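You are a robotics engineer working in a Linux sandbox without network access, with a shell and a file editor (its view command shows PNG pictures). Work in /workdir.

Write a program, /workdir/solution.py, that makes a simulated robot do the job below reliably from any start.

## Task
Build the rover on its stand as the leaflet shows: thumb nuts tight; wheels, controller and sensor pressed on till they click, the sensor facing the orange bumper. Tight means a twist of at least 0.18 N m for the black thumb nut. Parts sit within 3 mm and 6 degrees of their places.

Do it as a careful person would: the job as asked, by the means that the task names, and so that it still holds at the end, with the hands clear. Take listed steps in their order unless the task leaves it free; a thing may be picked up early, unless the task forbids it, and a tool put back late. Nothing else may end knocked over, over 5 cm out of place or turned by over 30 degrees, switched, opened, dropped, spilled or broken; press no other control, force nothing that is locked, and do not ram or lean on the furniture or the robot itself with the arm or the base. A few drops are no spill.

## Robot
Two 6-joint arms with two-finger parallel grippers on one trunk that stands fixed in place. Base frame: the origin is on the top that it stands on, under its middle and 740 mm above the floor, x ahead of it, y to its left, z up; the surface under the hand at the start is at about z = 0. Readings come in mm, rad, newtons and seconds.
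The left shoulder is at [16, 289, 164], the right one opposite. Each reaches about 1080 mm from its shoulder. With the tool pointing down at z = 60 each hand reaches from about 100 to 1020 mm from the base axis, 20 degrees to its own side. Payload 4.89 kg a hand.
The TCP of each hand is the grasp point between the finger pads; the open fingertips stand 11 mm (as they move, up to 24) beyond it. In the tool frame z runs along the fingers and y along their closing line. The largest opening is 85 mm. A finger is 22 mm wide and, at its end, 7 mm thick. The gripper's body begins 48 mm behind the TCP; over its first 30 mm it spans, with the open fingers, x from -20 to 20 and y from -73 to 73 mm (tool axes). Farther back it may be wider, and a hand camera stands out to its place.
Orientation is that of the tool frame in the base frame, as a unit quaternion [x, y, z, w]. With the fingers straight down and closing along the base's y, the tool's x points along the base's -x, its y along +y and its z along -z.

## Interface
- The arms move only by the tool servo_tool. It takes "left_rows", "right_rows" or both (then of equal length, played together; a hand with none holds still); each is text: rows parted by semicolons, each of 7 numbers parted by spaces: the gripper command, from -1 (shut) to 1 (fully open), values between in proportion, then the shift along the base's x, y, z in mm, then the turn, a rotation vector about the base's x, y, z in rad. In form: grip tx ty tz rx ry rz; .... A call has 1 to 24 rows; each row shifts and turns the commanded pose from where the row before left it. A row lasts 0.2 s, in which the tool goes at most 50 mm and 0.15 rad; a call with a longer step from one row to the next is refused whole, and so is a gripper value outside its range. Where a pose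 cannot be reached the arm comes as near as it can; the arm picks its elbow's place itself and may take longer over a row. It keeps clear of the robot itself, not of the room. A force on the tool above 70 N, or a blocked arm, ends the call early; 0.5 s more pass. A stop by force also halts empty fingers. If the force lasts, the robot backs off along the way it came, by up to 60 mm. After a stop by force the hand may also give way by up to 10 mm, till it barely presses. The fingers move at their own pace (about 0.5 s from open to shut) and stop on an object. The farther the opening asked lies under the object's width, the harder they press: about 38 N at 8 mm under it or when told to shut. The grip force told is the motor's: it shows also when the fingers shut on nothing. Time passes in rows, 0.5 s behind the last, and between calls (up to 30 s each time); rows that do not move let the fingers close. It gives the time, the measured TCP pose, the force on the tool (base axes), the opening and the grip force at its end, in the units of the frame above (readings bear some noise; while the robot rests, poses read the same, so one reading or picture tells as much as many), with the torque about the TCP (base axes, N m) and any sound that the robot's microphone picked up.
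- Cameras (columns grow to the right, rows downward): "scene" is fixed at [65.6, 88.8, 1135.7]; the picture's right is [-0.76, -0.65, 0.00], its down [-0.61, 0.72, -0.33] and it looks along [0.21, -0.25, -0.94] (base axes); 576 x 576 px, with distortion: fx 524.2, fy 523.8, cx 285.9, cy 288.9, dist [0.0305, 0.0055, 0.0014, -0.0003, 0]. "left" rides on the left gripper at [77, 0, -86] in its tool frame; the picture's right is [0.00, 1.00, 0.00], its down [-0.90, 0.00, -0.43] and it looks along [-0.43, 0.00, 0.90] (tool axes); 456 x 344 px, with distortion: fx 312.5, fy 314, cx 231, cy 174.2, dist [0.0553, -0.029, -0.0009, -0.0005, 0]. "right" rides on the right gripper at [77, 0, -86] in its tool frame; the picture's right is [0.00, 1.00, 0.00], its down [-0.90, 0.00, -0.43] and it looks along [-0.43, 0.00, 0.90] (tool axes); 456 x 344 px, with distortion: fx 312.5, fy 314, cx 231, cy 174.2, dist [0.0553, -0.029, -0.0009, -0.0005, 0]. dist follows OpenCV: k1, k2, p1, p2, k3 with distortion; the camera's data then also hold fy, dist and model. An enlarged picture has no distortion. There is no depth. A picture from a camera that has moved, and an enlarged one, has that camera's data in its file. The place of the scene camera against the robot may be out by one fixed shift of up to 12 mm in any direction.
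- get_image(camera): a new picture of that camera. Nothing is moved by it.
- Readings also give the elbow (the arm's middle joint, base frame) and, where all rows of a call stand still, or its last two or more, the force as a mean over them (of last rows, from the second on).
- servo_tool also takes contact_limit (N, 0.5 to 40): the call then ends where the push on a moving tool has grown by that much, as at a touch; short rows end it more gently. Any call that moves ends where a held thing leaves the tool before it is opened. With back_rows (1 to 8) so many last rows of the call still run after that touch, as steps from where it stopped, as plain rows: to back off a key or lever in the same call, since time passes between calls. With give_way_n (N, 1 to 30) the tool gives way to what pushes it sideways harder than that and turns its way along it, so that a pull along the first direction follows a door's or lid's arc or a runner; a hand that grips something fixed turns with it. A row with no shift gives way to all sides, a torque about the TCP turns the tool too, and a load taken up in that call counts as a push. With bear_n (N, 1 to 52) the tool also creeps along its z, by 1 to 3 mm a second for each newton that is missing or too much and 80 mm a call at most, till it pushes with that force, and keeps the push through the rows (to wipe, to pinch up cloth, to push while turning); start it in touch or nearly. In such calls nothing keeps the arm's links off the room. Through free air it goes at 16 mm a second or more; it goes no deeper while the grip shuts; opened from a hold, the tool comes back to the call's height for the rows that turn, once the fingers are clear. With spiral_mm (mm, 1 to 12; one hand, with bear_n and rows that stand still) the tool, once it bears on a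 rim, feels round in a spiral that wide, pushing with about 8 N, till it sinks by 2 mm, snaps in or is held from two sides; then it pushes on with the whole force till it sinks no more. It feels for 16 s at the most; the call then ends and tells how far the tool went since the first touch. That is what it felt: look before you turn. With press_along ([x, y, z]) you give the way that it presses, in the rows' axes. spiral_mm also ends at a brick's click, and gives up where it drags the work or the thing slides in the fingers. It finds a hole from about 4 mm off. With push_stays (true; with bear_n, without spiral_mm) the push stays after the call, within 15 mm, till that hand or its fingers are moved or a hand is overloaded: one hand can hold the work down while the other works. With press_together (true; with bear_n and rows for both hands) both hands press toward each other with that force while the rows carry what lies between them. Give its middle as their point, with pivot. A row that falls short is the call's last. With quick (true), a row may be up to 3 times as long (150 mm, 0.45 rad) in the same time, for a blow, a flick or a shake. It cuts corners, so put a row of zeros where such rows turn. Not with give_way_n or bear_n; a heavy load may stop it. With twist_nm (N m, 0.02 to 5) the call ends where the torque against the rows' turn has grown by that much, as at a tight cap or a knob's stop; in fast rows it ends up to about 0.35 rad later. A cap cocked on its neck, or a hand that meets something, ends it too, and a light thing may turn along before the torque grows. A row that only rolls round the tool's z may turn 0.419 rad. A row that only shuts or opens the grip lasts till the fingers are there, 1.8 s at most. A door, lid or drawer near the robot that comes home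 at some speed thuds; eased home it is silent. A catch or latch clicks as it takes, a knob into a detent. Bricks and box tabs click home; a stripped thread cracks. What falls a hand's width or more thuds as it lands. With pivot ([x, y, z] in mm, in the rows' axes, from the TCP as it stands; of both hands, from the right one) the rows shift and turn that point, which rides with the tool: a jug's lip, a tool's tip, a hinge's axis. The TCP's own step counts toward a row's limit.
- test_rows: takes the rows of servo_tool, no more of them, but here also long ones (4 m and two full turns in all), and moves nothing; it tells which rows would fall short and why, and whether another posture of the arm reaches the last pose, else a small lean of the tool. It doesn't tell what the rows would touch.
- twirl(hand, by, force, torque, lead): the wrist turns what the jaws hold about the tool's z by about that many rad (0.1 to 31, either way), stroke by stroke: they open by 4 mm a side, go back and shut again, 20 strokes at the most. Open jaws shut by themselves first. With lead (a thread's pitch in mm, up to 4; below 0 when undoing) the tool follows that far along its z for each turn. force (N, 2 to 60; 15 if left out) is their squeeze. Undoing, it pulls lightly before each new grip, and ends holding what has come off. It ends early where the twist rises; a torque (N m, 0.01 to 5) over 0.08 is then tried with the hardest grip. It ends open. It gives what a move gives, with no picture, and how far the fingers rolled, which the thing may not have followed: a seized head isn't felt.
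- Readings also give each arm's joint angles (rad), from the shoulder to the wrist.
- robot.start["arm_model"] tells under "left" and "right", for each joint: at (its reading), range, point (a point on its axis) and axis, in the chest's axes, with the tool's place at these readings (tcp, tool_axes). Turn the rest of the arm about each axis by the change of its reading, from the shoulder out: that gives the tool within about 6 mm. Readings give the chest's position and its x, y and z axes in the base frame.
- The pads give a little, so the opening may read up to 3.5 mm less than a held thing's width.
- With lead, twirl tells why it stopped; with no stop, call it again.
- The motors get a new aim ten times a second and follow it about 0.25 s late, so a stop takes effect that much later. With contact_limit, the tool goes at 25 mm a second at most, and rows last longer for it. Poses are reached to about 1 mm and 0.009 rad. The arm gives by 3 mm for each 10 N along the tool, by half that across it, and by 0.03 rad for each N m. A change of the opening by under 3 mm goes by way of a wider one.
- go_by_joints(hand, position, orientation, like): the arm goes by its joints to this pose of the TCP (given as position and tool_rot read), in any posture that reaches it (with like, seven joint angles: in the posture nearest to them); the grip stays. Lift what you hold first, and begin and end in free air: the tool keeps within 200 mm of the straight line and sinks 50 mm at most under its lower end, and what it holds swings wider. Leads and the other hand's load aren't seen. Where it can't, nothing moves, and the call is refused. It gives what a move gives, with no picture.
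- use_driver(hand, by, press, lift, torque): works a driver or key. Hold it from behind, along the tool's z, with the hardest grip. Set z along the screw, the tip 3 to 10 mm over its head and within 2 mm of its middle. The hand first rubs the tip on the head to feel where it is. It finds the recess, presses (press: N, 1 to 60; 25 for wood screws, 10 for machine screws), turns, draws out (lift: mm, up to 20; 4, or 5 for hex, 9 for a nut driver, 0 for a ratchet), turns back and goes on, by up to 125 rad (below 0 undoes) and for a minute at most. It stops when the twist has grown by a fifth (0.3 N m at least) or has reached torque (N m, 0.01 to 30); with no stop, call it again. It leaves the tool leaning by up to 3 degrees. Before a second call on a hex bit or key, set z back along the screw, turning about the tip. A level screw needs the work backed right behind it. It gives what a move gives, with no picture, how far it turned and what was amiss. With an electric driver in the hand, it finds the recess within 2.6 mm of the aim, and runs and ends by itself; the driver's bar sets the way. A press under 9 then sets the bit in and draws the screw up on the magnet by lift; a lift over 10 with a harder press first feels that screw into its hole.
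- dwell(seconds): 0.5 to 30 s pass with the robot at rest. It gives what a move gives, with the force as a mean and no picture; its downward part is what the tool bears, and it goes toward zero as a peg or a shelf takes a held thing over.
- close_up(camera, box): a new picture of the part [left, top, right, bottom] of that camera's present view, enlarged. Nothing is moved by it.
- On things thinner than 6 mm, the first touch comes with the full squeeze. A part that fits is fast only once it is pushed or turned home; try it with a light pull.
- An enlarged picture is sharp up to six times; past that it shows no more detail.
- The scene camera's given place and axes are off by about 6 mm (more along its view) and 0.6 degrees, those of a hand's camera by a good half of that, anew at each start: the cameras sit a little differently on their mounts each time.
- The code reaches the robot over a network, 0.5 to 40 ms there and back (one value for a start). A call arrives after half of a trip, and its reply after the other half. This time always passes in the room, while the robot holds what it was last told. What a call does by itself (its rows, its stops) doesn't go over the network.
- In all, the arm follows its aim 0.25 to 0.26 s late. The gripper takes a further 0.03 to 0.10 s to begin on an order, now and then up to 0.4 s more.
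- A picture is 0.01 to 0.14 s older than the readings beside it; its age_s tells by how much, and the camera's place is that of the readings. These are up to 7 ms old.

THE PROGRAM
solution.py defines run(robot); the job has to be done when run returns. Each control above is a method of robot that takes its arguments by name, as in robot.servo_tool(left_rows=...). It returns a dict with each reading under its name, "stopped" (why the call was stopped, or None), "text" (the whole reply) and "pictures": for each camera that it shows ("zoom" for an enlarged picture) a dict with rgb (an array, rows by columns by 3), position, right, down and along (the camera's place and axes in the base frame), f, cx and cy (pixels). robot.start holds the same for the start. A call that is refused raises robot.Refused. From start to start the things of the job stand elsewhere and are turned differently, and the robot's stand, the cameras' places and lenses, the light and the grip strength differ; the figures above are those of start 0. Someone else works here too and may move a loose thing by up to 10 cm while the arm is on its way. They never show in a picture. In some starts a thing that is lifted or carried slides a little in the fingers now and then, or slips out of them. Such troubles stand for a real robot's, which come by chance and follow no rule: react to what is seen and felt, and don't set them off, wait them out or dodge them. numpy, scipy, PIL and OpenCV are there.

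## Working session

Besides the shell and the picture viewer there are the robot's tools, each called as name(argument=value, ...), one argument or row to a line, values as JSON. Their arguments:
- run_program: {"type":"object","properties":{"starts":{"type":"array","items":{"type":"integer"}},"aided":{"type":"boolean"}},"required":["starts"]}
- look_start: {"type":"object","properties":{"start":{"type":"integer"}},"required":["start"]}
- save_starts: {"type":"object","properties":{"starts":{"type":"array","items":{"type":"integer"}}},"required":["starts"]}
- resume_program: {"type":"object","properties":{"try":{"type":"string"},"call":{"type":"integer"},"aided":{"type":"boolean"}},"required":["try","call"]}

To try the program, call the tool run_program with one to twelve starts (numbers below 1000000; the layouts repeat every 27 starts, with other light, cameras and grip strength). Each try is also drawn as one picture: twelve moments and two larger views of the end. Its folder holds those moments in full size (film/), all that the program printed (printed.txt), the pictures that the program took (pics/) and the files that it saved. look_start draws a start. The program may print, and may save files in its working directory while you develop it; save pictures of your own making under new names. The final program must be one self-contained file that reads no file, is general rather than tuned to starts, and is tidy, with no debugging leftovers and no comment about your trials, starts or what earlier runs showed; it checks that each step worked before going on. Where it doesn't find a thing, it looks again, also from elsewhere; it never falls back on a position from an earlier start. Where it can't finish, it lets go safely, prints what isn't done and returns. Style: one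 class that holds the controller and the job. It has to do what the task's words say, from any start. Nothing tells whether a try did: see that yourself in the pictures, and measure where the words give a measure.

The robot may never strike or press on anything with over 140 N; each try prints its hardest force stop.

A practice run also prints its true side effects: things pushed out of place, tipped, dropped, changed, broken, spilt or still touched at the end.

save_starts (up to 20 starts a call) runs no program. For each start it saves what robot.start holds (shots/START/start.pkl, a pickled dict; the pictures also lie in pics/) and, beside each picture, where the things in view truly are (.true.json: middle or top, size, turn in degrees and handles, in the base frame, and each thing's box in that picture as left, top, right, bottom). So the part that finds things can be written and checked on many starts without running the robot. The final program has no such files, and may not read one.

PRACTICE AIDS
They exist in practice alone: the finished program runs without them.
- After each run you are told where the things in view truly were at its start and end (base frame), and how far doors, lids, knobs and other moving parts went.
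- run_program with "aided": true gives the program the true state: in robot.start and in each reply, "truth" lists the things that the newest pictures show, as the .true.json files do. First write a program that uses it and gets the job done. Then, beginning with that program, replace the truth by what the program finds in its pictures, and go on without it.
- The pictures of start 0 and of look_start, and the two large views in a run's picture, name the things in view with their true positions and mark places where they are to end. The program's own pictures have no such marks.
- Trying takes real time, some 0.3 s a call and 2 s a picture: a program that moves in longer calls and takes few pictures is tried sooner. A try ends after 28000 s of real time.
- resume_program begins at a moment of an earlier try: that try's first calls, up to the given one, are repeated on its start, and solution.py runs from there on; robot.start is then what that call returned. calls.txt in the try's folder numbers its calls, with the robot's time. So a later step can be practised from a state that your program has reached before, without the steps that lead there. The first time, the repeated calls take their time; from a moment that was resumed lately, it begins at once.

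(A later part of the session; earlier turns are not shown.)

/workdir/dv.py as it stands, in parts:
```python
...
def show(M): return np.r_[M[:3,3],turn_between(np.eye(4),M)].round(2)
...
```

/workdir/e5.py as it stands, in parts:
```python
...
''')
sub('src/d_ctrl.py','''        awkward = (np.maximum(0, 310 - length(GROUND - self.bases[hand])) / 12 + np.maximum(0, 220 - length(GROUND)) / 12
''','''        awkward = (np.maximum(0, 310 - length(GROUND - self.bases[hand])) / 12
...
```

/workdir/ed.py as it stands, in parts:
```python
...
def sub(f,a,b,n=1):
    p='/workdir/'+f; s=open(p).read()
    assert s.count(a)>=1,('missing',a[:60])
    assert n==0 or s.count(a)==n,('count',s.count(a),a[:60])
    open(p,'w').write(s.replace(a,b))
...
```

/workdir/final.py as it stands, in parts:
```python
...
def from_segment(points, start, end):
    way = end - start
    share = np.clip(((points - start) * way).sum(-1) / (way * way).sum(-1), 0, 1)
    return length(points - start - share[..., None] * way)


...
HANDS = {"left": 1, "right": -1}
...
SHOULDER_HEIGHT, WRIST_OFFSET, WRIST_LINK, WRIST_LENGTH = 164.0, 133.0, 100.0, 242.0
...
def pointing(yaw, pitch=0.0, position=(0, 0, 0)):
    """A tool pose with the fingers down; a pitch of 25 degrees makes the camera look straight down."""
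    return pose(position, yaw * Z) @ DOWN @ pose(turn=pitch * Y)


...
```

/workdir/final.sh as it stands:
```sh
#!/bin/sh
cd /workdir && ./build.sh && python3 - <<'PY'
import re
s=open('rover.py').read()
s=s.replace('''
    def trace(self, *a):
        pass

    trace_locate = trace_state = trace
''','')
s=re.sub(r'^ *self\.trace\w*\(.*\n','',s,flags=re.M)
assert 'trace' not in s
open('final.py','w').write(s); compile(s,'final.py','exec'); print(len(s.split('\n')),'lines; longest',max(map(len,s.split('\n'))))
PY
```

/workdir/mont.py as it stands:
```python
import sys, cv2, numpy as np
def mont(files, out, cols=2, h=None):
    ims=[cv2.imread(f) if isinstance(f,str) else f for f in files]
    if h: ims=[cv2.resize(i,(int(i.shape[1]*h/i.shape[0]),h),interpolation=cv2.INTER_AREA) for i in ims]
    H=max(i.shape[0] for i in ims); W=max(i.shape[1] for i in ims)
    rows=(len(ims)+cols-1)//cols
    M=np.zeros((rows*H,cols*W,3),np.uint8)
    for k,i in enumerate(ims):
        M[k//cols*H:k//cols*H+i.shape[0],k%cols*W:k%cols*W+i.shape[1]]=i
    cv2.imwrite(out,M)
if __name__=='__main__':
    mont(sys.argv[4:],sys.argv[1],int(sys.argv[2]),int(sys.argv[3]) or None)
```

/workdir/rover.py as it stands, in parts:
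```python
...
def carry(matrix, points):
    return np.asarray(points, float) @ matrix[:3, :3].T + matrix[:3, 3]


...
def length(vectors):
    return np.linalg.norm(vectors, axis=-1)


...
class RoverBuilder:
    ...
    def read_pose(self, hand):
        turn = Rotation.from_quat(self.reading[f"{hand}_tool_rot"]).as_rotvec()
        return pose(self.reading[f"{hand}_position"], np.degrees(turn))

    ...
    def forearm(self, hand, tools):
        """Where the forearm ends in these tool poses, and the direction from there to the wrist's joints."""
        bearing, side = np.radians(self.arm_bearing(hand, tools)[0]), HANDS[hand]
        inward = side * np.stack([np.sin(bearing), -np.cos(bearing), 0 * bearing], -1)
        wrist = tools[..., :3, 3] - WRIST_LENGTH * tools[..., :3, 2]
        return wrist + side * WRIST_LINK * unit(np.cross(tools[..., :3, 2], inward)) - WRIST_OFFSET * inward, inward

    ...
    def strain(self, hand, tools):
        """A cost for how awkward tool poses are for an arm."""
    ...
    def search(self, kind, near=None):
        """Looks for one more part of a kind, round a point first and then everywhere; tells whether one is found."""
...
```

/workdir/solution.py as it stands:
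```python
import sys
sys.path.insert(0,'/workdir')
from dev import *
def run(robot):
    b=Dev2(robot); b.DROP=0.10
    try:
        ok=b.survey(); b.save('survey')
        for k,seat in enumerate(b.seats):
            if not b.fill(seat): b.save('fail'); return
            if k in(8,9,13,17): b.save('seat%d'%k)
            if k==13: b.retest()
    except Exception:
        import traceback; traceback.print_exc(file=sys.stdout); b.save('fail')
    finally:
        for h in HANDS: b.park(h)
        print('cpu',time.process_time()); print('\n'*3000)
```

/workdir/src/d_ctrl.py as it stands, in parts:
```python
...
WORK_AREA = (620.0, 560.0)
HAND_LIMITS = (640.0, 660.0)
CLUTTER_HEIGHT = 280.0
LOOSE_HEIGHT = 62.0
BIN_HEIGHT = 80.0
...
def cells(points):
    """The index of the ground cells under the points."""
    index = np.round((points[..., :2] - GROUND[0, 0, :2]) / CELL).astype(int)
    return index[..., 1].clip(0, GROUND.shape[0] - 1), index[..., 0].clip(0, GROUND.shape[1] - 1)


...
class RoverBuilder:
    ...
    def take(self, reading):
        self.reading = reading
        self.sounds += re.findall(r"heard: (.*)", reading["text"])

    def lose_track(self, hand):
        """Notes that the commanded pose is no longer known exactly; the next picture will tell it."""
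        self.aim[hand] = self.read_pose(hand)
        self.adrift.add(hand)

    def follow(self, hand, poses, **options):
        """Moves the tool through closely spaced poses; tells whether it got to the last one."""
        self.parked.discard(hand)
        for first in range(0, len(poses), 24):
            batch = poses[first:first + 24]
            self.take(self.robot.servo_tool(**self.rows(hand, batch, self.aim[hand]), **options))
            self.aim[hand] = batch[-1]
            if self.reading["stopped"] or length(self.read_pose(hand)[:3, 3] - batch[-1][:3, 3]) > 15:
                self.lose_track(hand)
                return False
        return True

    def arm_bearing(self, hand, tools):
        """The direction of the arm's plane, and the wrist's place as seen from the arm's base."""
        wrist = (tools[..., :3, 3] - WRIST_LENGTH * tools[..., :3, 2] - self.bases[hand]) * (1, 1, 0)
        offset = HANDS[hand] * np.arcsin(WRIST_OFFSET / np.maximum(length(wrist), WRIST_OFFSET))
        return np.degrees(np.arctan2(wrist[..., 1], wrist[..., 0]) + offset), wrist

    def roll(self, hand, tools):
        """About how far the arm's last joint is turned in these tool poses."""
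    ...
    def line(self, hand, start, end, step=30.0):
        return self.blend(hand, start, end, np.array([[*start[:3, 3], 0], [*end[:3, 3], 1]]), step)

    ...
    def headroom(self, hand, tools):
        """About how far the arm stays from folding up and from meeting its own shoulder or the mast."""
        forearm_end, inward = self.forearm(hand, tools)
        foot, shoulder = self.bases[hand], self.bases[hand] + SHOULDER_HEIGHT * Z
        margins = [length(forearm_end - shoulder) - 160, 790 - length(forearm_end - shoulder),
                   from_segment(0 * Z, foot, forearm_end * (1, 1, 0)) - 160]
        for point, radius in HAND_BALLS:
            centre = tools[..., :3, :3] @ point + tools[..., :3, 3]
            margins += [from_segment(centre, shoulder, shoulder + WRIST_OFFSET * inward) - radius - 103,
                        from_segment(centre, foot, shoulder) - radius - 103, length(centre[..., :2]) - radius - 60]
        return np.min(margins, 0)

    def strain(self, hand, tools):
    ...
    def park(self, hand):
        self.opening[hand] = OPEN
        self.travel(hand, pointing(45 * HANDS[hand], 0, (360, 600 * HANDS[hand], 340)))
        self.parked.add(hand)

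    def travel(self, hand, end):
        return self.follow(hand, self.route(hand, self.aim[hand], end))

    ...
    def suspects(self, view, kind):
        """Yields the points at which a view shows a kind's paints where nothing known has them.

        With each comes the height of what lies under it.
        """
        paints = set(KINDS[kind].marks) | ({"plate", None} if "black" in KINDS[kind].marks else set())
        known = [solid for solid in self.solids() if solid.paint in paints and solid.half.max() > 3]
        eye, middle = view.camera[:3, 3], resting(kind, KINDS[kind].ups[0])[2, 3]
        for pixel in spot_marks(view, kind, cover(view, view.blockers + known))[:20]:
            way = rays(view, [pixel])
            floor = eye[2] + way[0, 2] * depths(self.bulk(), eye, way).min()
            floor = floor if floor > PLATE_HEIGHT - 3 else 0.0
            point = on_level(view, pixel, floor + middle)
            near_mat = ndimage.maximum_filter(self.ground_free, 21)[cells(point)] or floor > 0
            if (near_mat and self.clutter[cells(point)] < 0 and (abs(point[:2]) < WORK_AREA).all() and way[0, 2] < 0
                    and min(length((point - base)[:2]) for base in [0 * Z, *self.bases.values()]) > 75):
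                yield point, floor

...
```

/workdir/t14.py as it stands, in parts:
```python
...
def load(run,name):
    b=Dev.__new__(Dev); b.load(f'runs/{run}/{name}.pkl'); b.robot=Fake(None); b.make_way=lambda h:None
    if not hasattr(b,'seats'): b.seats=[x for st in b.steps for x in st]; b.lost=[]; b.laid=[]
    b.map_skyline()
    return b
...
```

```bash
cd /workdir && R=runs/024_start84; grep -v '^$' $R/printed.txt | grep -n "SHORT\|SEARCH\|FAILED\|test:" | tail -40 | cut -c1-260; grep -v '^$' $R/printed.txt | tail -60 | cut -c1-200 | head -70; tail -8 $R/calls.txt | cut -c1-400
```

```text
289:   test: left hand would fall short: row 1, 2, 3, 4, 5, 6, 7, 8, 9, 10, 11, 12, 13, 20, 21 (row 1: the arm would meet the other arm; short by 35.0 mm and 0.105 rad; no clear posture reaches the last pose from 
290:   test: left hand would fall short: row 1, 2, 3, 4, 5, 6, 7, 8, 9, 10, 11, 12, 13, 14 (row 1: the arm would meet the other arm; short by 35.0 mm and 0.105 rad; no clear posture reaches the last pose from here
291:   test: right hand would fall short: row 1, 2, 3, 4, 5, 6, 7, 8, 9, 10, 11, 12, 13, 14, 15, 16, 17, 18, 19, 20, 21, 22, 23, 24 (row 1: the arm would meet the other arm; short by 36.0 mm and 0.035 rad; another
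292:   test: left hand would fall short: row 1, 2, 3, 4, 5, 6, 7, 8, 9, 10, 11, 12, 13, 14, 15, 16, 17, 18, 19, 20, 21, 22, 23, 24 (row 1: the arm would meet the other arm; short by 35.0 mm and 0.105 rad; no clear
293:   test: left hand would fall short: row 1, 2, 3, 4, 5, 6, 7, 8, 9, 10, 11, 12, 13, 14, 15, 16, 17, 18, 19, 20 (row 1: the arm would meet the other arm; short by 36.0 mm and 0.105 rad; no clear posture reaches
294:   test: right hand would fall short: row 1, 2, 3, 4, 5, 6, 7, 8, 9, 10, 11, 12 (row 1: the arm would meet the other arm; short by 36.0 mm and 0.052 rad; another posture of the arm reaches the last pose)
295:   test: left hand would fall short: row 1, 2, 3, 4, 5, 6, 7, 8, 24 (row 1: the arm would meet the other arm; short by 36.0 mm and 0.105 rad; no clear posture reaches the last pose from here)
296:   test: left hand would fall short: row 1, 2, 3, 4, 5, 6, 7, 8, 9, 10, 11, 12, 13, 14, 15, 16, 17, 18, 19, 20, 21 (row 1: the arm would meet the other arm; short by 36.0 mm and 0.105 rad; no clear posture rea
297:   test: right hand would fall short: row 1 (row 1: the arm would meet the other arm; short by 37.0 mm and 0.07 rad; another posture of the arm reaches the last pose)
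298:   test: right hand would fall short: row 1 (row 1: the arm would meet the other arm; short by 37.0 mm and 0.052 rad; another posture of the arm reaches the last pose)
299:   test: right hand would fall short: row 1 (row 1: the arm would meet the other arm; short by 37.0 mm and 0.052 rad; another posture of the arm reaches the last pose)
300:   test: right hand would fall short: row 1 (row 1: the arm would meet the other arm; short by 37.0 mm and 0.052 rad; another posture of the arm reaches the last pose)
301:   test: right hand would fall short: row 1, 2, 3, 4 (row 1: the arm would meet the other arm; short by 36.0 mm and 0.052 rad; another posture of the arm reaches the last pose)
302:   test: right hand would fall short: row 1, 2, 3, 4 (row 1: the arm would meet the other arm; short by 37.0 mm and 0.052 rad; another posture of the arm reaches the last pose)
303:   test: right hand would fall short: row 1 (row 1: the arm would meet the other arm; short by 37.0 mm and 0.07 rad; another posture of the arm reaches the last pose)
304:   test: right hand would fall short: row 1 (row 1: the arm would meet the other arm; short by 36.0 mm and 0.052 rad; another posture of the arm reaches the last pose)
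305:   test: right hand would fall short: row 1, 2, 3, 19, 20, 21, 22, 23, 24 (row 1: the arm would meet the other arm; short by 37.0 mm and 0.052 rad; another posture of the arm reaches the last pose)
306:   test: right hand would fall short: row 1, 2, 3, 4 (row 1: the arm would meet the other arm; short by 37.0 mm and 0.052 rad; another posture of the arm reaches the last pose)
307:   test: right hand would fall short: row 1 (row 1: the arm would meet the other arm; short by 37.0 mm and 0.052 rad; another posture of the arm reaches the last pose)
308:   test: right hand would fall short: row 1, 2, 3, 4, 18, 19, 20, 21, 22, 23, 24 (row 1: the arm would meet the other arm; short by 37.0 mm and 0.052 rad; another posture of the arm reaches the last pose)
309:   test: right hand would fall short: row 1, 2, 3 (row 1: the arm would meet the other arm; short by 37.0 mm and 0.052 rad; another posture of the arm reaches the last pose)
310:   test: right hand would fall short: row 1, 2 (row 1: the arm would meet the other arm; short by 37.0 mm and 0.052 rad; another posture of the arm reaches the last pose)
311:   test: right hand would fall short: row 1, 2, 3 (row 1: the arm would meet the other arm; short by 37.0 mm and 0.052 rad; another posture of the arm reaches the last pose)
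312:   test: left hand would fall short: row 1, 2, 3, 4, 5, 6, 7, 8, 9, 10, 11, 12, 13, 14, 15, 16, 17, 18, 19, 20, 21, 22, 23, 24 (row 1: the arm would meet the other arm; short by 36.0 mm and 0.105 rad; no clear
313:   test: right hand would fall short: row 1, 2, 3, 24 (row 1: the arm would meet the other arm; short by 37.0 mm and 0.052 rad; no clear posture reaches the last pose from here; it does with the tool turned by
314:   test: right hand would fall short: row 1 (row 1: the arm would meet the other arm; short by 37.0 mm and 0.052 rad; no clear posture reaches the last pose from here; it does with the tool turned by [0.192, 0
315:   test: right hand would fall short: row 1 (row 1: the arm would meet the other arm; short by 37.0 mm and 0.052 rad; another posture of the arm reaches the last pose)
316:   test: left hand would fall short: row 1, 2, 3, 4, 5, 6, 7, 8, 9, 10, 11, 12, 13, 14, 15, 16, 17, 18, 19, 20, 21, 22, 23, 24 (row 1: the arm would meet the other arm; short by 36.0 mm and 0.105 rad; no clear
317:   test: right hand would fall short: row 1 (row 1: the arm would meet the other arm; short by 37.0 mm and 0.052 rad; another posture of the arm reaches the last pose)
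318:   test: right hand would fall short: row 1 (row 1: the arm would meet the other arm; short by 37.0 mm and 0.052 rad; another posture of the arm reaches the last pose)
319:   test: right hand would fall short: row 1 (row 1: the arm would meet the other arm; short by 37.0 mm and 0.07 rad; another posture of the arm reaches the last pose)
320:   test: right hand would fall short: row 1 (row 1: the arm would meet the other arm; short by 36.0 mm and 0.052 rad; another posture of the arm reaches the last pose)
321:   test: right hand would fall short: row 1, 2 (row 1: the arm would meet the other arm; short by 37.0 mm and 0.052 rad; another posture of the arm reaches the last pose)
322:   test: right hand would fall short: row 1, 2, 3 (row 1: the arm would meet the other arm; short by 37.0 mm and 0.052 rad; another posture of the arm reaches the last pose)
323:   test: right hand would fall short: row 1 (row 1: the arm would meet the other arm; short by 36.0 mm and 0.052 rad; another posture of the arm reaches the last pose)
324:   test: right hand would fall short: row 1 (row 1: the arm would meet the other arm; short by 36.0 mm and 0.052 rad; another posture of the arm reaches the last pose)
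325:   test: right hand would fall short: row 1, 2, 3, 4, 18, 19, 20, 21, 22, 23, 24 (row 1: the arm would meet the other arm; short by 36.0 mm and 0.052 rad; another posture of the arm reaches the last pose)
326:   test: right hand would fall short: row 1 (row 1: the arm would meet the other arm; short by 37.0 mm and 0.052 rad; another posture of the arm reaches the last pose)
327:[862] FAILED rear right spacer
329:   #969 SHORT: right hand out of reach, approached as far as the arm can: row 1 (row 1: the arm would meet the other arm; short by 36.0 mm and 0.052 rad)
[821]   weigh spacer [330.   5.  75.] 64 0.25
[821]   weigh spacer [-71. -94.  11.] 0 0.12
[821]   weigh spacer [331. -89.  75.] 63 0.25
[848]   locate spacer o72 [ 316.59 -104.7    29.75   -0.45  -91.97   -0.46] up [ 1.    0.   -0.03] a0.82 s0.31 97
[848]   found spacer [ 316.6 -104.7   29.8] 0.43
   #919 SHORT: right hand out of reach, approached as far as the arm can: row 3 (row 3: the arm would meet the other arm; short by 18.0 mm and 0.035 rad)
   test: left hand would fall short: row 1, 2, 3, 4, 5, 6, 7, 8, 9, 10, 11, 12, 13, 14, 15, 16, 17, 18, 19, 20, 21, 22, 23, 24 (row 1: the arm would meet the other arm; short by 36.0 mm and 0.105 rad;
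   test: left hand would fall short: row 1, 2, 3, 4, 5, 6, 7, 8, 9, 10, 11, 12, 13, 14, 15, 16, 17, 18, 19, 20, 21, 22, 23, 24 (row 1: the arm would meet the other arm; short by 36.0 mm and 0.105 rad;
   test: right hand would fall short: row 1, 2 (row 1: the arm would meet the other arm; short by 4.0 mm and 0.087 rad; another posture of the arm reaches the last pose)
   test: right hand would fall short: row 4 (row 4: the arm would meet the other arm; short by 19.0 mm and 0.122 rad; another posture of the arm reaches the last pose)
   test: left hand would fall short: row 1, 2, 3, 4, 5, 6, 7, 8, 9, 10, 11, 12, 13, 14, 15, 16, 17, 18, 19, 20, 21, 22, 23, 24 (row 1: the arm would meet the other arm; short by 36.0 mm and 0.105 rad;
   test: left hand would fall short: row 1, 2, 3, 4, 5, 6, 7, 8, 9, 10, 11, 12, 13, 14, 15, 16, 17, 18, 19, 20, 21, 22, 23, 24 (row 1: the arm would meet the other arm; short by 36.0 mm and 0.105 rad;
   test: left hand would fall short: row 1, 2, 3, 4, 5, 6, 7, 8, 9, 10, 11, 12, 13, 14, 15, 16, 17, 18, 19, 20, 21, 22, 23, 24 (row 1: the arm would meet the other arm; short by 35.0 mm and 0.105 rad;
   test: left hand would fall short: row 1, 2, 3, 4, 5, 6, 7, 8, 9, 10, 11, 12, 13, 14, 15, 16, 17, 18, 19, 20, 21, 22, 23, 24 (row 1: the arm would meet the other arm; short by 36.0 mm and 0.105 rad;
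[862]   locate spacer o75 [ -85.19  172.41   13.2  -145.08  -49.86  -30.75] up [ 0.48 -0.25 -0.84] a0.00 s0.00 0
[862]   found spacer [-85.2 172.4  13.2] 0.0
   test: left hand would fall short: row 1, 2, 3, 4, 5, 6, 7, 8, 15, 16, 17 (row 1: the arm would meet the other arm; short by 36.0 mm and 0.105 rad; no clear posture reaches the last pose from here)
   test: left hand would fall short: row 1, 2, 3, 4, 5, 6, 7, 8, 9, 10, 11, 12, 13, 14, 15, 16, 17, 18, 19, 20, 21, 22, 23, 24 (row 1: the arm would meet the other arm; short by 36.0 mm and 0.105 rad;
   test: left hand would fall short: row 1, 2, 3, 4, 5, 6, 7, 8, 9, 10, 11, 12, 13, 20, 21 (row 1: the arm would meet the other arm; short by 35.0 mm and 0.105 rad; no clear posture reaches the last p
   test: left hand would fall short: row 1, 2, 3, 4, 5, 6, 7, 8, 9, 10, 11, 12, 13, 14 (row 1: the arm would meet the other arm; short by 35.0 mm and 0.105 rad; no clear posture reaches the last pose 
   test: right hand would fall short: row 1, 2, 3, 4, 5, 6, 7, 8, 9, 10, 11, 12, 13, 14, 15, 16, 17, 18, 19, 20, 21, 22, 23, 24 (row 1: the arm would meet the other arm; short by 36.0 mm and 0.035 rad
   test: left hand would fall short: row 1, 2, 3, 4, 5, 6, 7, 8, 9, 10, 11, 12, 13, 14, 15, 16, 17, 18, 19, 20, 21, 22, 23, 24 (row 1: the arm would meet the other arm; short by 35.0 mm and 0.105 rad;
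   test: left hand would fall short: row 1, 2, 3, 4, 5, 6, 7, 8, 9, 10, 11, 12, 13, 14, 15, 16, 17, 18, 19, 20 (row 1: the arm would meet the other arm; short by 36.0 mm and 0.105 rad; no clear postur
   test: right hand would fall short: row 1, 2, 3, 4, 5, 6, 7, 8, 9, 10, 11, 12 (row 1: the arm would meet the other arm; short by 36.0 mm and 0.052 rad; another posture of the arm reaches the last po
   test: left hand would fall short: row 1, 2, 3, 4, 5, 6, 7, 8, 24 (row 1: the arm would meet the other arm; short by 36.0 mm and 0.105 rad; no clear posture reaches the last pose from here)
   test: left hand would fall short: row 1, 2, 3, 4, 5, 6, 7, 8, 9, 10, 11, 12, 13, 14, 15, 16, 17, 18, 19, 20, 21 (row 1: the arm would meet the other arm; short by 36.0 mm and 0.105 rad; no clear po
   test: right hand would fall short: row 1 (row 1: the arm would meet the other arm; short by 37.0 mm and 0.07 rad; another posture of the arm reaches the last pose)
   test: right hand would fall short: row 1 (row 1: the arm would meet the other arm; short by 37.0 mm and 0.052 rad; another posture of the arm reaches the last pose)
   test: right hand would fall short: row 1 (row 1: the arm would meet the other arm; short by 37.0 mm and 0.052 rad; another posture of the arm reaches the last pose)
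   test: right hand would fall short: row 1 (row 1: the arm would meet the other arm; short by 37.0 mm and 0.052 rad; another posture of the arm reaches the last pose)
   test: right hand would fall short: row 1, 2, 3, 4 (row 1: the arm would meet the other arm; short by 36.0 mm and 0.052 rad; another posture of the arm reaches the last pose)
   test: right hand would fall short: row 1, 2, 3, 4 (row 1: the arm would meet the other arm; short by 37.0 mm and 0.052 rad; another posture of the arm reaches the last pose)
   test: right hand would fall short: row 1 (row 1: the arm would meet the other arm; short by 37.0 mm and 0.07 rad; another posture of the arm reaches the last pose)
   test: right hand would fall short: row 1 (row 1: the arm would meet the other arm; short by 36.0 mm and 0.052 rad; another posture of the arm reaches the last pose)
   test: right hand would fall short: row 1, 2, 3, 19, 20, 21, 22, 23, 24 (row 1: the arm would meet the other arm; short by 37.0 mm and 0.052 rad; another posture of the arm reaches the last pose)
   test: right hand would fall short: row 1, 2, 3, 4 (row 1: the arm would meet the other arm; short by 37.0 mm and 0.052 rad; another posture of the arm reaches the last pose)
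   test: right hand would fall short: row 1 (row 1: the arm would meet the other arm; short by 37.0 mm and 0.052 rad; another posture of the arm reaches the last pose)
   test: right hand would fall short: row 1, 2, 3, 4, 18, 19, 20, 21, 22, 23, 24 (row 1: the arm would meet the other arm; short by 37.0 mm and 0.052 rad; another posture of the arm reaches the last p
   test: right hand would fall short: row 1, 2, 3 (row 1: the arm would meet the other arm; short by 37.0 mm and 0.052 rad; another posture of the arm reaches the last pose)
   test: right hand would fall short: row 1, 2 (row 1: the arm would meet the other arm; short by 37.0 mm and 0.052 rad; another posture of the arm reaches the last pose)
   test: right hand would fall short: row 1, 2, 3 (row 1: the arm would meet the other arm; short by 37.0 mm and 0.052 rad; another posture of the arm reaches the last pose)
   test: left hand would fall short: row 1, 2, 3, 4, 5, 6, 7, 8, 9, 10, 11, 12, 13, 14, 15, 16, 17, 18, 19, 20, 21, 22, 23, 24 (row 1: the arm would meet the other arm; short by 36.0 mm and 0.105 rad;
   test: right hand would fall short: row 1, 2, 3, 24 (row 1: the arm would meet the other arm; short by 37.0 mm and 0.052 rad; no clear posture reaches the last pose from here; it does with the tool 
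   test: right hand would fall short: row 1 (row 1: the arm would meet the other arm; short by 37.0 mm and 0.052 rad; no clear posture reaches the last pose from here; it does with the tool turned by 
   test: right hand would fall short: row 1 (row 1: the arm would meet the other arm; short by 37.0 mm and 0.052 rad; another posture of the arm reaches the last pose)
   test: left hand would fall short: row 1, 2, 3, 4, 5, 6, 7, 8, 9, 10, 11, 12, 13, 14, 15, 16, 17, 18, 19, 20, 21, 22, 23, 24 (row 1: the arm would meet the other arm; short by 36.0 mm and 0.105 rad;
   test: right hand would fall short: row 1 (row 1: the arm would meet the other arm; short by 37.0 mm and 0.052 rad; another posture of the arm reaches the last pose)
   test: right hand would fall short: row 1 (row 1: the arm would meet the other arm; short by 37.0 mm and 0.052 rad; another posture of the arm reaches the last pose)
   test: right hand would fall short: row 1 (row 1: the arm would meet the other arm; short by 37.0 mm and 0.07 rad; another posture of the arm reaches the last pose)
   test: right hand would fall short: row 1 (row 1: the arm would meet the other arm; short by 36.0 mm and 0.052 rad; another posture of the arm reaches the last pose)
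   test: right hand would fall short: row 1, 2 (row 1: the arm would meet the other arm; short by 37.0 mm and 0.052 rad; another posture of the arm reaches the last pose)
   test: right hand would fall short: row 1, 2, 3 (row 1: the arm would meet the other arm; short by 37.0 mm and 0.052 rad; another posture of the arm reaches the last pose)
   test: right hand would fall short: row 1 (row 1: the arm would meet the other arm; short by 36.0 mm and 0.052 rad; another posture of the arm reaches the last pose)
   test: right hand would fall short: row 1 (row 1: the arm would meet the other arm; short by 36.0 mm and 0.052 rad; another posture of the arm reaches the last pose)
   test: right hand would fall short: row 1, 2, 3, 4, 18, 19, 20, 21, 22, 23, 24 (row 1: the arm would meet the other arm; short by 36.0 mm and 0.052 rad; another posture of the arm reaches the last p
   test: right hand would fall short: row 1 (row 1: the arm would meet the other arm; short by 37.0 mm and 0.052 rad; another posture of the arm reaches the last pose)
[862] FAILED rear right spacer
[862] SAVED fail call 967
   #969 SHORT: right hand out of reach, approached as far as the arm can: row 1 (row 1: the arm would meet the other arm; short by 36.0 mm and 0.052 rad)
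cpu 151.420716631
962 871.0 s test_rows
963 871.1 s test_rows
964 871.2 s test_rows
965 871.4 s test_rows
966 871.5 s test_rows
967 871.6 s test_rows
968 872.4 s servo_tool
969 873.2 s servo_tool
```

```bash
cd /workdir && cat t14.py && cat > t40.py <<'E'
from t14 import *
b=load('024_start84','fail')
r=b.reading
for k in r:
    if k.startswith(('left','right')): print(k,r[k])
t=b.read_pose('right'); print(show(t)); print(b.forearm('right',t), b.bases)
for p,rad in HAND_BALLS: print(carry(t,p).round(), length((carry(t,p)-b.bases['left'])[:2]).round())
print(b.strain('right',t))
E
python3 t40.py; grep -h "PLAN" runs/02[34]_*/printed.txt | python3 -c "
import sys,re
import numpy as np
rows=[]
for l in sys.stdin:
    m=re.search(r'PLAN (\w+) (\w+) cost \S+ from \[ *(\S+) +(\S+) +(\S+) *\]',l)
    s=1 if m.group(2)=='left' else -1
    rows.append((float(m.group(3)),s*float(m.group(4))))
a=np.array(rows); print(len(a)); print(a[np.argsort(a[:,1])[:20]]); print(a[np.argsort(a[:,0])[:10]])
"; grep -c "other arm" runs/02[34]_*/printed.txt
```

```text
from dev import *
import time
class Fake:
    class Refused(Exception): pass
    def __init__(s,st): s.start=st
    def test_rows(s,**k): return {'text':''}
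def load(run,name):
    b=Dev.__new__(Dev); b.load(f'runs/{run}/{name}.pkl'); b.robot=Fake(None); b.make_way=lambda h:None
    if not hasattr(b,'seats'): b.seats=[x for st in b.steps for x in st]; b.lost=[]; b.laid=[]
    b.map_skyline()
    return b
if __name__=='__main__':
    b=load('021_start11','step0')
    m=min(b.loose('motor'),key=lambda p:length(p.pose[:3,3]-(257,120,11))); 
    views,kind,old=pickle.load(open('runs/021_start11/loc6.pkl','rb')); m.pose=levelled('motor',old.pose)
    t=time.time(); print(b.plan_mounting(b.seats[4],[m])); print(time.time()-t); b.plan_clearing([m]); print(time.time()-t)
    b=load('021_start0','step3')
    for kind,seat in (('nut',10),('wheel',14),('spacer',5),('sensor',19),('controller',18),('battery',0),('motor',1)):
      if not b.loose(kind):
        for s in b.seats:
            if s.kind==kind: s.part.seat=None; s.part.pose=shifted(resting(kind,Z),(0,900,0)); s.part=None
      for up in STABLE_UPS[kind]:
        p=b.loose(kind)[0]; keep=p.pose; p.pose=shifted(resting(kind,up,40),(400,-300,0)); t=time.time(); print(kind,up)
        if not b.plan_mounting(b.seats[seat],[p]):
            pl=b.plan_clearing([p]); print('    ->',pl.target[2,:3] if pl else None)
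        print('   %.1fs'%(time.time()-t)); p.pose=keep
      if kind=='controller': b=load('021_start0','survey')
left_position [359.5, 600.4, 336.0]
left_tool_rot [-0.382, 0.924, 0.005, 0.004]
left_force [-0.1, 0.4, 0.2]
left_torque [0.01, 0.02, 0.04]
left_opening 84.5
left_gripper_force 0.1
left_joint angles [-0.934, -0.415, 0.0, 1.925, 1.524, 1.574, -0.15]
left_elbow [-35.7, 278.8, 552.3]
right_position [57.7, 198.3, 124.1]
right_tool_rot [0.304, 0.928, 0.045, -0.21]
right_force [0.6, 0.0, -0.3]
right_torque [0.05, 0.03, 0.0]
right_opening 85.1
right_gripper_force 0.0
right_joint angles [1.185, 0.335, 0.0, 1.859, 2.257, 1.141, 1.833]
right_elbow [105.4, -287.9, 564.2]
right hand out of reach, approached as far as the arm can row 3 (row 3: the arm would meet the other arm; short by 18.0 mm and 0.035 rad)
right joints allow a turn about the tool's z of [0.698, -4.189]
[  57.7   198.3   124.1   -48.44 -147.86   -7.17]
(array([231.43,   4.88, 337.14]), array([-0.93,  0.37, -0.  ])) {'left': array([ 60., 420.,   0.]), 'right': array([  60., -420.,    0.])}
[ 79. 186. 179.] 235.0
[112. 167. 260.] 259.0
[145. 147. 344.] 286.0
[ 38. 219. 247.] 202.0
[ 94. 235. 140.] 188.0
[ 36. 154. 144.] 268.0
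2.9717675971439714
356
[[ 224. -149.]
 [ 337. -146.]
 [ 166. -146.]
 [ 164. -142.]
 [ 427. -141.]
 [ 338. -139.]
 [ 135. -139.]
 [ 211. -137.]
 [ 225. -135.]
 [ 431. -124.]
 [ 126. -123.]
 [ 152. -123.]
 [ 363. -122.]
 [ 124. -121.]
 [ 339. -121.]
 [ 200. -120.]
 [ 340. -120.]
 [ 360. -115.]
 [ 165. -111.]
 [ 164. -110.]]
[[ 35. 290.]
 [ 35. 109.]
 [ 35. 110.]
 [ 37. 295.]
 [ 52. 260.]
 [ 78. 213.]
 [ 79. -19.]
 [ 87. 116.]
 [ 91. 145.]
 [ 92. 204.]]
runs/023_start54/printed.txt:2
runs/023_start56/printed.txt:0
runs/023_start57/printed.txt:0
runs/023_start58/printed.txt:0
runs/023_start59/printed.txt:0
runs/023_start60/printed.txt:7
runs/023_start61/printed.txt:2
runs/023_start62/printed.txt:0
runs/023_start64/printed.txt:1
runs/023_start65/printed.txt:3
runs/023_start66/printed.txt:0
runs/023_start67/printed.txt:0
runs/024_start81/printed.txt:30
runs/024_start83/printed.txt:0
runs/024_start84/printed.txt:53
runs/024_start86/printed.txt:21
runs/024_start87/printed.txt:23
runs/024_start89/printed.txt:0
runs/024_start92/printed.txt:16
runs/024_start94/printed.txt:25
```

```bash
cd /workdir && grep -H "SHORT" runs/*/printed.txt | cut -c1-230 | head -40; python3 - <<'E'
import pickle,glob
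for f in sorted(glob.glob('/workdir/shots/*/start.pkl'))[:14]:
    s=pickle.load(open(f,'rb')); print(f, s['arm_model']['left']['point'][0], s['left_position'], s['right_position'])
E
```

```text
runs/022_start32/printed.txt:   #185 SHORT: left hand out of reach, approached as far as the arm can: row 2 (row 2: the arm would meet the other arm; short by 27.0 mm and 0.035 rad)
runs/022_start34/printed.txt:   #1243 SHORT: right hand out of reach, approached as far as the arm can: row 10 (row 10: the arm would meet the robot's body; short by 4.0 mm and 0.0 rad)
runs/023_start60/printed.txt:   #401 SHORT: left hand out of reach, approached as far as the arm can: row 2 (row 2: the arm would meet the other arm; short by 5.0 mm and 0.0 rad)
runs/024_start84/printed.txt:   #919 SHORT: right hand out of reach, approached as far as the arm can: row 3 (row 3: the arm would meet the other arm; short by 18.0 mm and 0.035 rad)
runs/024_start84/printed.txt:   #969 SHORT: right hand out of reach, approached as far as the arm can: row 1 (row 1: the arm would meet the other arm; short by 36.0 mm and 0.052 rad)
runs/024_start86/printed.txt:   #1427 SHORT: right hand out of reach, approached as far as the arm can: row 5 (row 5: the arm would meet the other arm; short by 8.0 mm and 0.0 rad)
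/workdir/shots/0/start.pkl [60.0, 420.0, 0.0] [548.9, 116.4, 306.6] [586.5, -379.5, 359.7]
/workdir/shots/1/start.pkl [60.0, 420.0, 0.0] [516.6, 219.3, 275.4] [515.4, -221.9, 313.4]
/workdir/shots/10/start.pkl [60.0, 420.0, 0.0] [610.4, 371.2, 332.0] [529.8, -184.6, 325.7]
/workdir/shots/11/start.pkl [60.0, 420.0, 0.0] [478.9, 362.0, 323.9] [558.8, -48.2, 291.3]
/workdir/shots/12/start.pkl [60.0, 420.0, 0.0] [511.5, 230.4, 362.1] [459.4, -120.2, 378.9]
/workdir/shots/13/start.pkl [60.0, 420.0, 0.0] [478.2, 293.3, 378.9] [554.4, -85.7, 329.4]
/workdir/shots/2/start.pkl [60.0, 420.0, 0.0] [387.7, -22.9, 348.0] [531.2, -572.3, 302.5]
/workdir/shots/3/start.pkl [60.0, 420.0, 0.0] [538.0, 158.7, 349.2] [500.3, -254.0, 366.4]
/workdir/shots/4/start.pkl [60.0, 420.0, 0.0] [574.8, 234.9, 287.0] [558.1, -246.5, 280.5]
/workdir/shots/5/start.pkl [60.0, 420.0, 0.0] [554.4, 84.7, 310.1] [540.3, -459.2, 283.0]
/workdir/shots/6/start.pkl [60.0, 420.0, 0.0] [473.3, 38.8, 358.4] [459.6, -321.6, 349.9]
/workdir/shots/7/start.pkl [60.0, 420.0, 0.0] [481.3, 288.4, 375.2] [653.4, -282.1, 272.1]
/workdir/shots/8/start.pkl [60.0, 420.0, 0.0] [499.9, 528.7, 376.5] [561.1, -12.0, 304.9]
/workdir/shots/9/start.pkl [60.0, 420.0, 0.0] [469.2, 365.3, 362.4] [542.9, -141.2, 359.7]
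```

```bash
cd /workdir && for f in runs/022_start32 runs/022_start34 runs/023_start60 runs/024_start86; do echo == $f; grep -v '^$' $f/printed.txt | grep -B6 -A5 "SHORT" | cut -c1-190; done; grep -h "other arm" runs/024_start{81,87,92,94}/printed.txt | sed 's/.*(row/(row/' | cut -c1-60 | sed 's/[0-9.]*//g' | sort | uniq -c
```

```text
== runs/022_start32
[151] SEARCH motor [127.   -66.11  10.73]
[153]   weigh motor [  46. -142.   11.] 0 1.02
   test: left hand would fall short: row 4, 5, 6, 7 (row 4: the arm would meet the other arm; short by 23.0 mm and 0.122 rad; another posture of the arm reaches the last pose)
   test: left hand would fall short: row 5 (row 5: the arm would meet the other arm; short by 29.0 mm and 0.087 rad; no clear posture reaches the last pose from here; it does with the tool t
[172]   locate motor o7 [  63.94 -143.69    9.49   -0.38    1.6   165.37] up [-0.01  0.02  1.  ] a0.93 s1.00 354
[172]   found motor [  63.9 -143.7   11. ] 0.93
   #185 SHORT: left hand out of reach, approached as far as the arm can: row 2 (row 2: the arm would meet the other arm; short by 27.0 mm and 0.035 rad)
   test: right hand would fall short: row 1, 2, 3, 4, 5, 6, 7, 8, 9, 10, 11, 12, 13, 14, 15, 16, 17, 18, 19, 20, 21, 22, 23, 24 (row 1: the arm would meet the other arm; short by 37.0 mm and
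[178] PLAN motor left cost 2.1 from [  64. -144.   11.] lean 0 0 roll 60 54 tcp [-17.    0.   17.7] w 18.7 32.7 26.7
[181]   sight o10 a0.89 s1.00 [-0.22  0.46 -0.06] [-0.   -0.01 -0.11]
[193]   grip o11 a0.91 s0.93 [ 0.08 -0.37  0.1 ] [ 0.    0.06 -0.09]
[193]   chassis o12 a0.91 s0.51 [ 0.09 -0.04 -0.  ] [-0. -0. -0.]
== runs/022_start34
   test: left hand would fall short: row 17, 18, 19, 20, 21, 22, 23, 24 (row 17: the arm would meet the other arm; short by 38.0 mm and 0.052 rad; no clear posture reaches the last pose from
   test: left hand would fall short: row 17, 18, 19, 20, 21, 22, 23, 24 (row 17: the arm would meet the other arm; short by 38.0 mm and 0.105 rad; no clear posture reaches the last pose from
   test: right hand would fall short: row 20, 21, 22, 23, 24 (row 20: the arm would meet the robot's body; short by 16.0 mm and 0.0 rad; no clear posture reaches the last pose from here; it 
   test: left hand would fall short: row 19, 20, 21, 22, 23, 24 (row 19: the arm would meet the other arm; short by 33.0 mm and 0.105 rad; no clear posture reaches the last pose from here)
[1694] PLAN wheel right cost 5.2 from [ 139. -316.   34.] lean 33 33 roll -116 -50 tcp [ 6.2 -1.7 -7.2] w 56 70 64
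[1705]   sight o107 a0.94 s1.00 [-0.   -0.55 -0.07] [-0.06  0.    0.18]
   #1243 SHORT: right hand out of reach, approached as far as the arm can: row 10 (row 10: the arm would meet the robot's body; short by 4.0 mm and 0.0 rad)
[1722]   grip o108 a0.99 s0.88 [ 0.19 -0.22  0.08] [0.01 0.04 0.17]
[1727] PLAN wheel right cost 1.1 from [ 365. -290.   28.] lean 0 0 roll -29 48 tcp [ 7.5 -0.   3.5] w 56 70 64
[1730]   sight o109 a0.32 s1.00 [ 4.29 -1.15  0.02] [-0.03 -0.05  6.45]
[1731] SEARCH wheel [ 365. -290.   28.]
[1733]   weigh wheel [ 374. -290.   28.] 0 0.96
== runs/023_start60
[376]   locate motor o26 [ 165.69 -145.66    9.8   172.77   50.      1.15] up [ 0.01  0.01 -1.  ] a0.81 s1.00 269
[376]   found motor [ 165.7 -145.7   11. ] 0.81
[385] PLAN motor left cost 2.0 from [ 166. -146.   11.] lean 0 0 roll 100 54 tcp [-17.    0.  -17.7] w 18.7 32.7 26.7
[393]   sight o29 a0.84 s1.00 [-1.12  1.36 -0.05] [-0.02  0.05  0.09]
   #399 stop: stopped in row 7 (left hand): the held thing left the tool; the commanded pose is now the measured one
A motor is not where it should be; looking for it.
   #401 SHORT: left hand out of reach, approached as far as the arm can: row 2 (row 2: the arm would meet the other arm; short by 5.0 mm and 0.0 rad)
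[410] SEARCH motor [ 197.24 -183.25   58.97]
   test: left hand would fall short: row 1, 2, 3, 4, 5, 6, 7, 8, 9, 10, 11, 12 (row 1: the arm would meet the other arm; short by 38.0 mm and 0.0 rad; no clear posture reaches the last pose 
   test: left hand would fall short: row 1, 2, 3, 4, 5, 6, 7, 8, 9, 10, 11, 12, 13, 14, 15, 16, 17, 18, 19 (row 1: the arm would meet the other arm; short by 37.0 mm and 0.0 rad; another pos
   test: left hand would fall short: row 1, 2, 3, 4, 5, 6 (row 1: the arm would meet the other arm; short by 34.0 mm and 0.0 rad; no clear posture reaches the last pose from here; it does wi
   test: left hand would fall short: row 1, 2, 3 (row 1: the arm would meet the other arm; short by 34.0 mm and 0.0 rad; another posture of the arm reaches the last pose)
== runs/024_start86
   #1407 stop: stopped in row 1 (right hand): the arm was blocked (forearm on something outside); the commanded pose is now t
   #1416 stop: stopped in row 3 (right hand): the arm was blocked (forearm on something outside); the commanded pose is now t
[1955]    in gap 8.7 [49.6 97.1 26.7] F [0.0, 0.5, 0.0] T [0.0, 0.0, -0.03] o 55.3 28.3
   #1418 stop: stopped in row 1 (right hand): the arm was blocked (forearm on something outside); the commanded pose is now t
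[1962]    spiral gap 5.9 [49.7 94.3 29.8] F [0.2, -0.6, -0.6] T [0.0, -0.03, 0.01] o 55.3 28.0
[1966]   grip o121 a0.90 s0.97 [0.16 0.02 0.17] [0.   0.   0.04]
   #1427 SHORT: right hand out of reach, approached as far as the arm can: row 5 (row 5: the arm would meet the other arm; short by 8.0 mm and 0.0 rad)
[1971] PLAN wheel right cost 1.1 from [360. 115.  28.] lean 0 0 roll 42 48 tcp [ 7.5 -0.   3.5] w 56 70 64
[1979]   sight o122 a1.00 s1.00 [-0.53  0.1  -0.06] [0.01 0.   2.73]
[1988]   grip o123 a0.94 s0.84 [0.38 0.4  0.29] [ 0.   -0.49  0.04]
[1988]   chassis o124 a0.52 s0.21 [ 0.14 -1.16 -0.01] [-0.    0.    0.16]
   #1457 ['heard: snap']
     64 (row : the arm would meet the other arm; short by  mm 
     23 (row : the arm would meet the other arm; short by  mm a
      7 (row : the arm would meet the other arm; short by  mm an
```

```bash
cd /workdir && ls shots/2/pics shots/2 | head -20; python3 mont.py tmp/sc.jpg 4 420 $(for k in 0 1 2 3 5 7 8 10; do ls shots/$k/pics/*scene.png; done)
```

```text
shots/2:
pics
start.pkl

shots/2/pics:
000_left.json
000_left.png
000_left.true.json
000_right.json
000_right.png
000_right.true.json
000_scene.json
000_scene.png
000_scene.true.json
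```

View /workdir/tmp/sc.jpg

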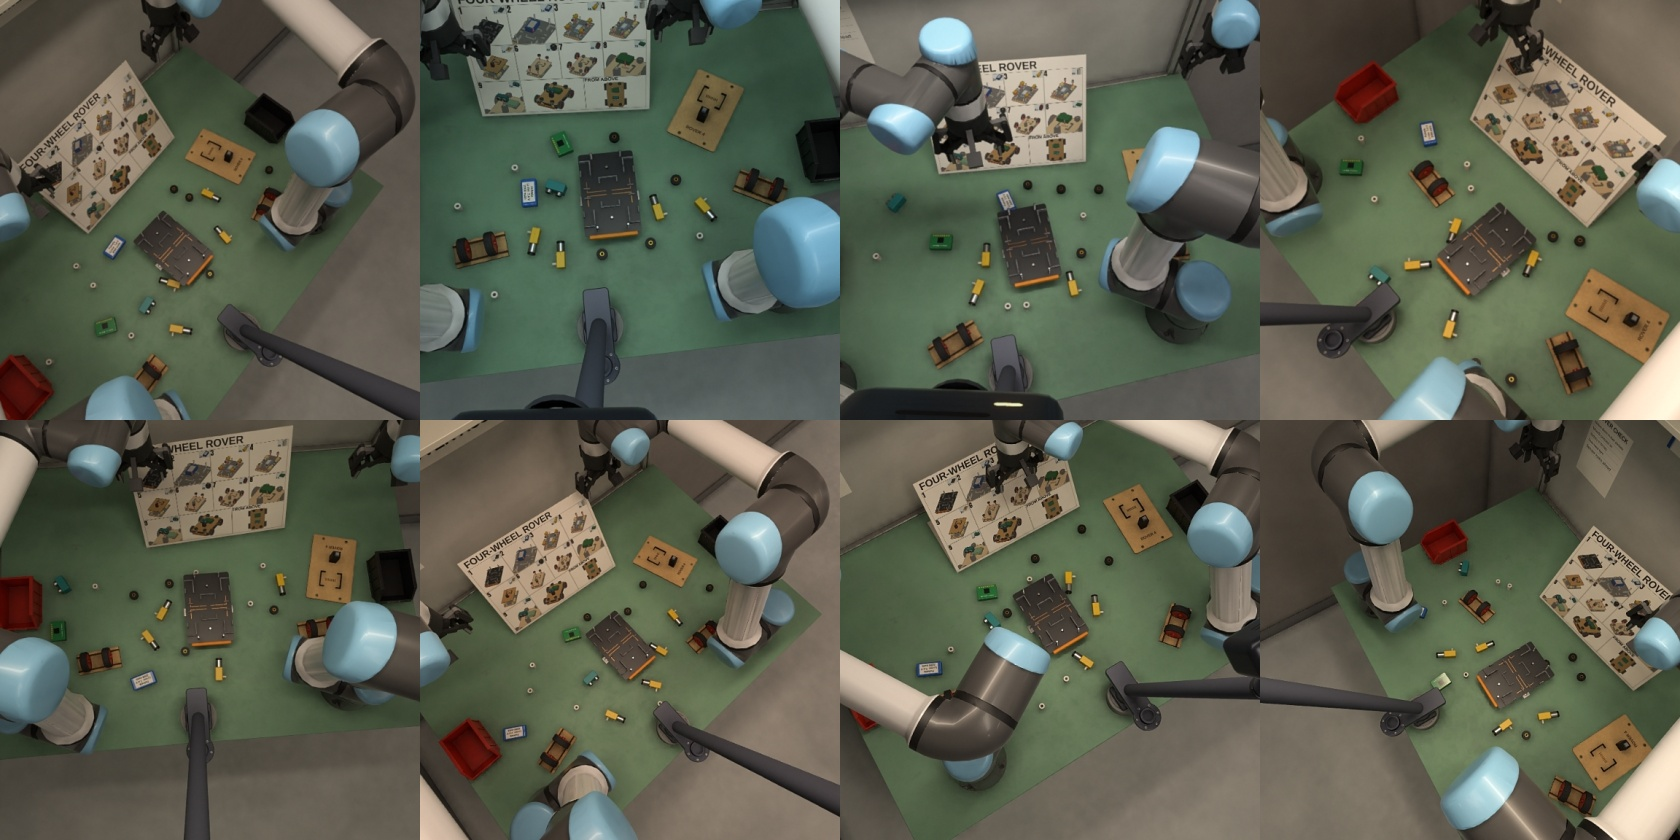

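```bash
cd /workdir && cat ed.py && cat > tmp/e.py <<'E'
from ed import *
f='src/d_ctrl.py'
sub(f,'''        """Moves the tool through closely spaced poses; tells whether it got to the last one."""
        self.parked.discard(hand)
        for first in range(0, len(poses), 24):
            batch = poses[first:first + 24]
            self.take(self.robot.servo_tool(**self.rows(hand, batch, self.aim[hand]), **options))
            self.aim[hand] = batch[-1]
            if self.reading["stopped"] or length(self.read_pose(hand)[:3, 3] - batch[-1][:3, 3]) > 15:
                self.lose_track(hand)
                return False
        return True
''','''        """Moves the tool through closely spaced poses; tells whether it got to the last one.

        An arm that falls short goes back a little, so that it does not stay wedged against the robot.
        """
        self.parked.discard(hand)
        for first in range(0, len(poses), 24):
            start, batch = self.aim[hand], poses[first:first + 24]
            self.take(self.robot.servo_tool(**self.rows(hand, batch, start), **options))
            self.aim[hand], now = batch[-1], self.read_pose(hand)
            short = re.search(r"out of reach.*?row (\\d+)", self.reading["text"])
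            if short and not self.reading["stopped"] and length((now - batch[-1])[:3, 3]) > 3:
                back = self.line(hand, now, ([start, start] + batch)[int(short[1]) - 1], 45)[:24]
                self.take(self.robot.servo_tool(**self.rows(hand, back, now)))
            if short or self.reading["stopped"] or length((now - batch[-1])[:3, 3]) > 15:
                self.lose_track(hand)
                return False
        return True
''')
E
grep -h "out of reach" -r runs/*/printed.txt | wc -l; sed -n 1,12p runs/024_start84/calls.txt | cut -c1-200
```

```text
import re
def sub(f,a,b,n=1):
    p='/workdir/'+f; s=open(p).read()
    assert s.count(a)>=1,('missing',a[:60])
    assert n==0 or s.count(a)==n,('count',s.count(a),a[:60])
    open(p,'w').write(s.replace(a,b))
def func(f,name,new):
    """replace a top-level function or method by name"""
    p='/workdir/'+f; s=open(p).read()
    m=re.search(r'^( *)def %s\(.*?(?=^\s*\n(?:\1(?:def |@|# ---|class )| {0,%d}\S)|\Z)'%(name,0),s,re.S|re.M); assert m,name
    open(p,'w').write(s[:m.start()]+new.strip('\n')+'\n'*bool(new.strip())+s[m.end():])
6
1 0.7 s servo_tool
2 1.4 s servo_tool
3 4.1 s servo_tool
4 4.2 s test_rows
5 6.7 s servo_tool
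6 6.7 s close_up
7 7.0 s test_rows
8 9.3 s servo_tool
9 10.3 s dwell
10 10.3 s close_up
11 10.6 s test_rows
12 12.9 s servo_tool
```

```bash
cd /workdir && cat > tmp/e.py <<'E'
from ed import *
f='src/d_ctrl.py'
sub(f,'''        """Moves the tool through closely spaced poses; tells whether it got to the last one."""
        self.parked.discard(hand)
        for first in range(0, len(poses), 24):
            batch = poses[first:first + 24]
            self.take(self.robot.servo_tool(**self.rows(hand, batch, self.aim[hand]), **options))
            self.aim[hand] = batch[-1]
            if self.reading["stopped"] or length(self.read_pose(hand)[:3, 3] - batch[-1][:3, 3]) > 15:
                self.lose_track(hand)
                return False
        return True
''','''        """Moves the tool through closely spaced poses; tells whether it got to the last one.

        An arm that falls short goes back a little, so that it does not stay wedged against the robot.
        """
        self.parked.discard(hand)
        for first in range(0, len(poses), 24):
            start, batch = self.aim[hand], poses[first:first + 24]
            self.take(self.robot.servo_tool(**self.rows(hand, batch, start), **options))
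            self.aim[hand], now = batch[-1], self.read_pose(hand)
            short = re.search(r"out of reach.*?row (\\d+)", self.reading["text"])
            if short and not self.reading["stopped"]:
                back = self.line(hand, now, ([start, start] + batch)[int(short[1]) - 1], 45)
                self.take(self.robot.servo_tool(**self.rows(hand, back[:24], now)))
            if short or self.reading["stopped"] or length((now - batch[-1])[:3, 3]) > 15:
                self.lose_track(hand)
                return False
        return True
''')
sub(f,'''        """About how far the arm stays from folding up and from meeting its own shoulder or the mast."""
        forearm_end, inward = self.forearm(hand, tools)
        foot, shoulder = self.bases[hand], self.bases[hand] + SHOULDER_HEIGHT * Z
        margins = [length(forearm_end - shoulder) - 160, 790 - length(forearm_end - shoulder),
                   from_segment(0 * Z, foot, forearm_end * (1, 1, 0)) - 160]
''','''        """About how far the arm stays from folding up and from its own shoulder, the mast and the parked arm."""
        forearm_end, inward = self.forearm(hand, tools)
        foot, shoulder = self.bases[hand], self.bases[hand] + SHOULDER_HEIGHT * Z
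        other = np.array(PARKED_UPPER_ARM) * (1, -HANDS[hand])
        margins = [length(forearm_end - shoulder) - 160, 790 - length(forearm_end - shoulder),
                   from_segment(0 * Z, foot, forearm_end * (1, 1, 0)) - 160, length(forearm_end[..., :2] - other) - 160]
''')
sub(f,'''                        from_segment(centre, foot, shoulder) - radius - 103, length(centre[..., :2]) - radius - 60]
''','''                        from_segment(centre, foot, shoulder) - radius - 103,
                        length(centre[..., :2] - other) - radius - 103, length(centre[..., :2]) - radius - 60]
''')
sub(f,'''        self.travel(hand, pointing(45 * HANDS[hand], 0, (360, 600 * HANDS[hand], 340)))
        self.parked.add(hand)
''','''        if self.travel(hand, pointing(30 * HANDS[hand], 0, np.array(PARKING) * (1, HANDS[hand], 1))):
            self.parked.add(hand)
''')
sub(f,'''CLUTTER_HEIGHT = 280.0
''','''# Where the left hand waits, and where its upper arm then stands; the right one waits opposite.
PARKING, PARKED_UPPER_ARM = (520.0, 590.0, 340.0), (138.0, 312.0)
CLUTTER_HEIGHT = 280.0
''')
sub(f,'''            if (near_mat and self.clutter[cells(point)] < 0 and (abs(point[:2]) < WORK_AREA).all() and way[0, 2] < 0
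                    and min(length((point - base)[:2]) for base in [0 * Z, *self.bases.values()]) > 75):
''','''            in_reach = point[0] > -30 and (abs(point[:2]) < WORK_AREA).all() and way[0, 2] < 0
            if (near_mat and in_reach and self.clutter[cells(point)] < 0
                    and min(length((point - base)[:2]) for base in [0 * Z, *self.bases.values()]) > 75):
''')
E
PYTHONPATH=. python3 tmp/e.py && ./final.sh && python3 t40.py | tail -1 && cp final.py solution.py && python3 -c "
import solution" && grep -n "^$" -c solution.py && tail -25 solution.py
```

```text
1956 lines; longest 120
21.464308270707274
282
            print("The chassis could not be found and measured.")
            return
        for seat in self.seats:
            if not self.fill(seat):
                return

    def run(self):
        """Builds the rover, takes the hands clear and reports what is left undone."""
        try:
            self.build()
        except Exception as error:
            print(f"The work was stopped by {error!r}.")
        try:
            for hand in sorted(set(HANDS) - self.parked):
                if self.held is not None:
                    self.let_go(hand)
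                self.park(hand)
        except self.robot.Refused as refusal:
            print(f"The hands could not be taken clear: {refusal}")
        undone = [seat.name for seat in self.seats if seat.part is None]
        print(f"Not done: {', '.join(undone)}." if undone else "The rover is built.")


def run(robot):
    RoverBuilder(robot).run()
```

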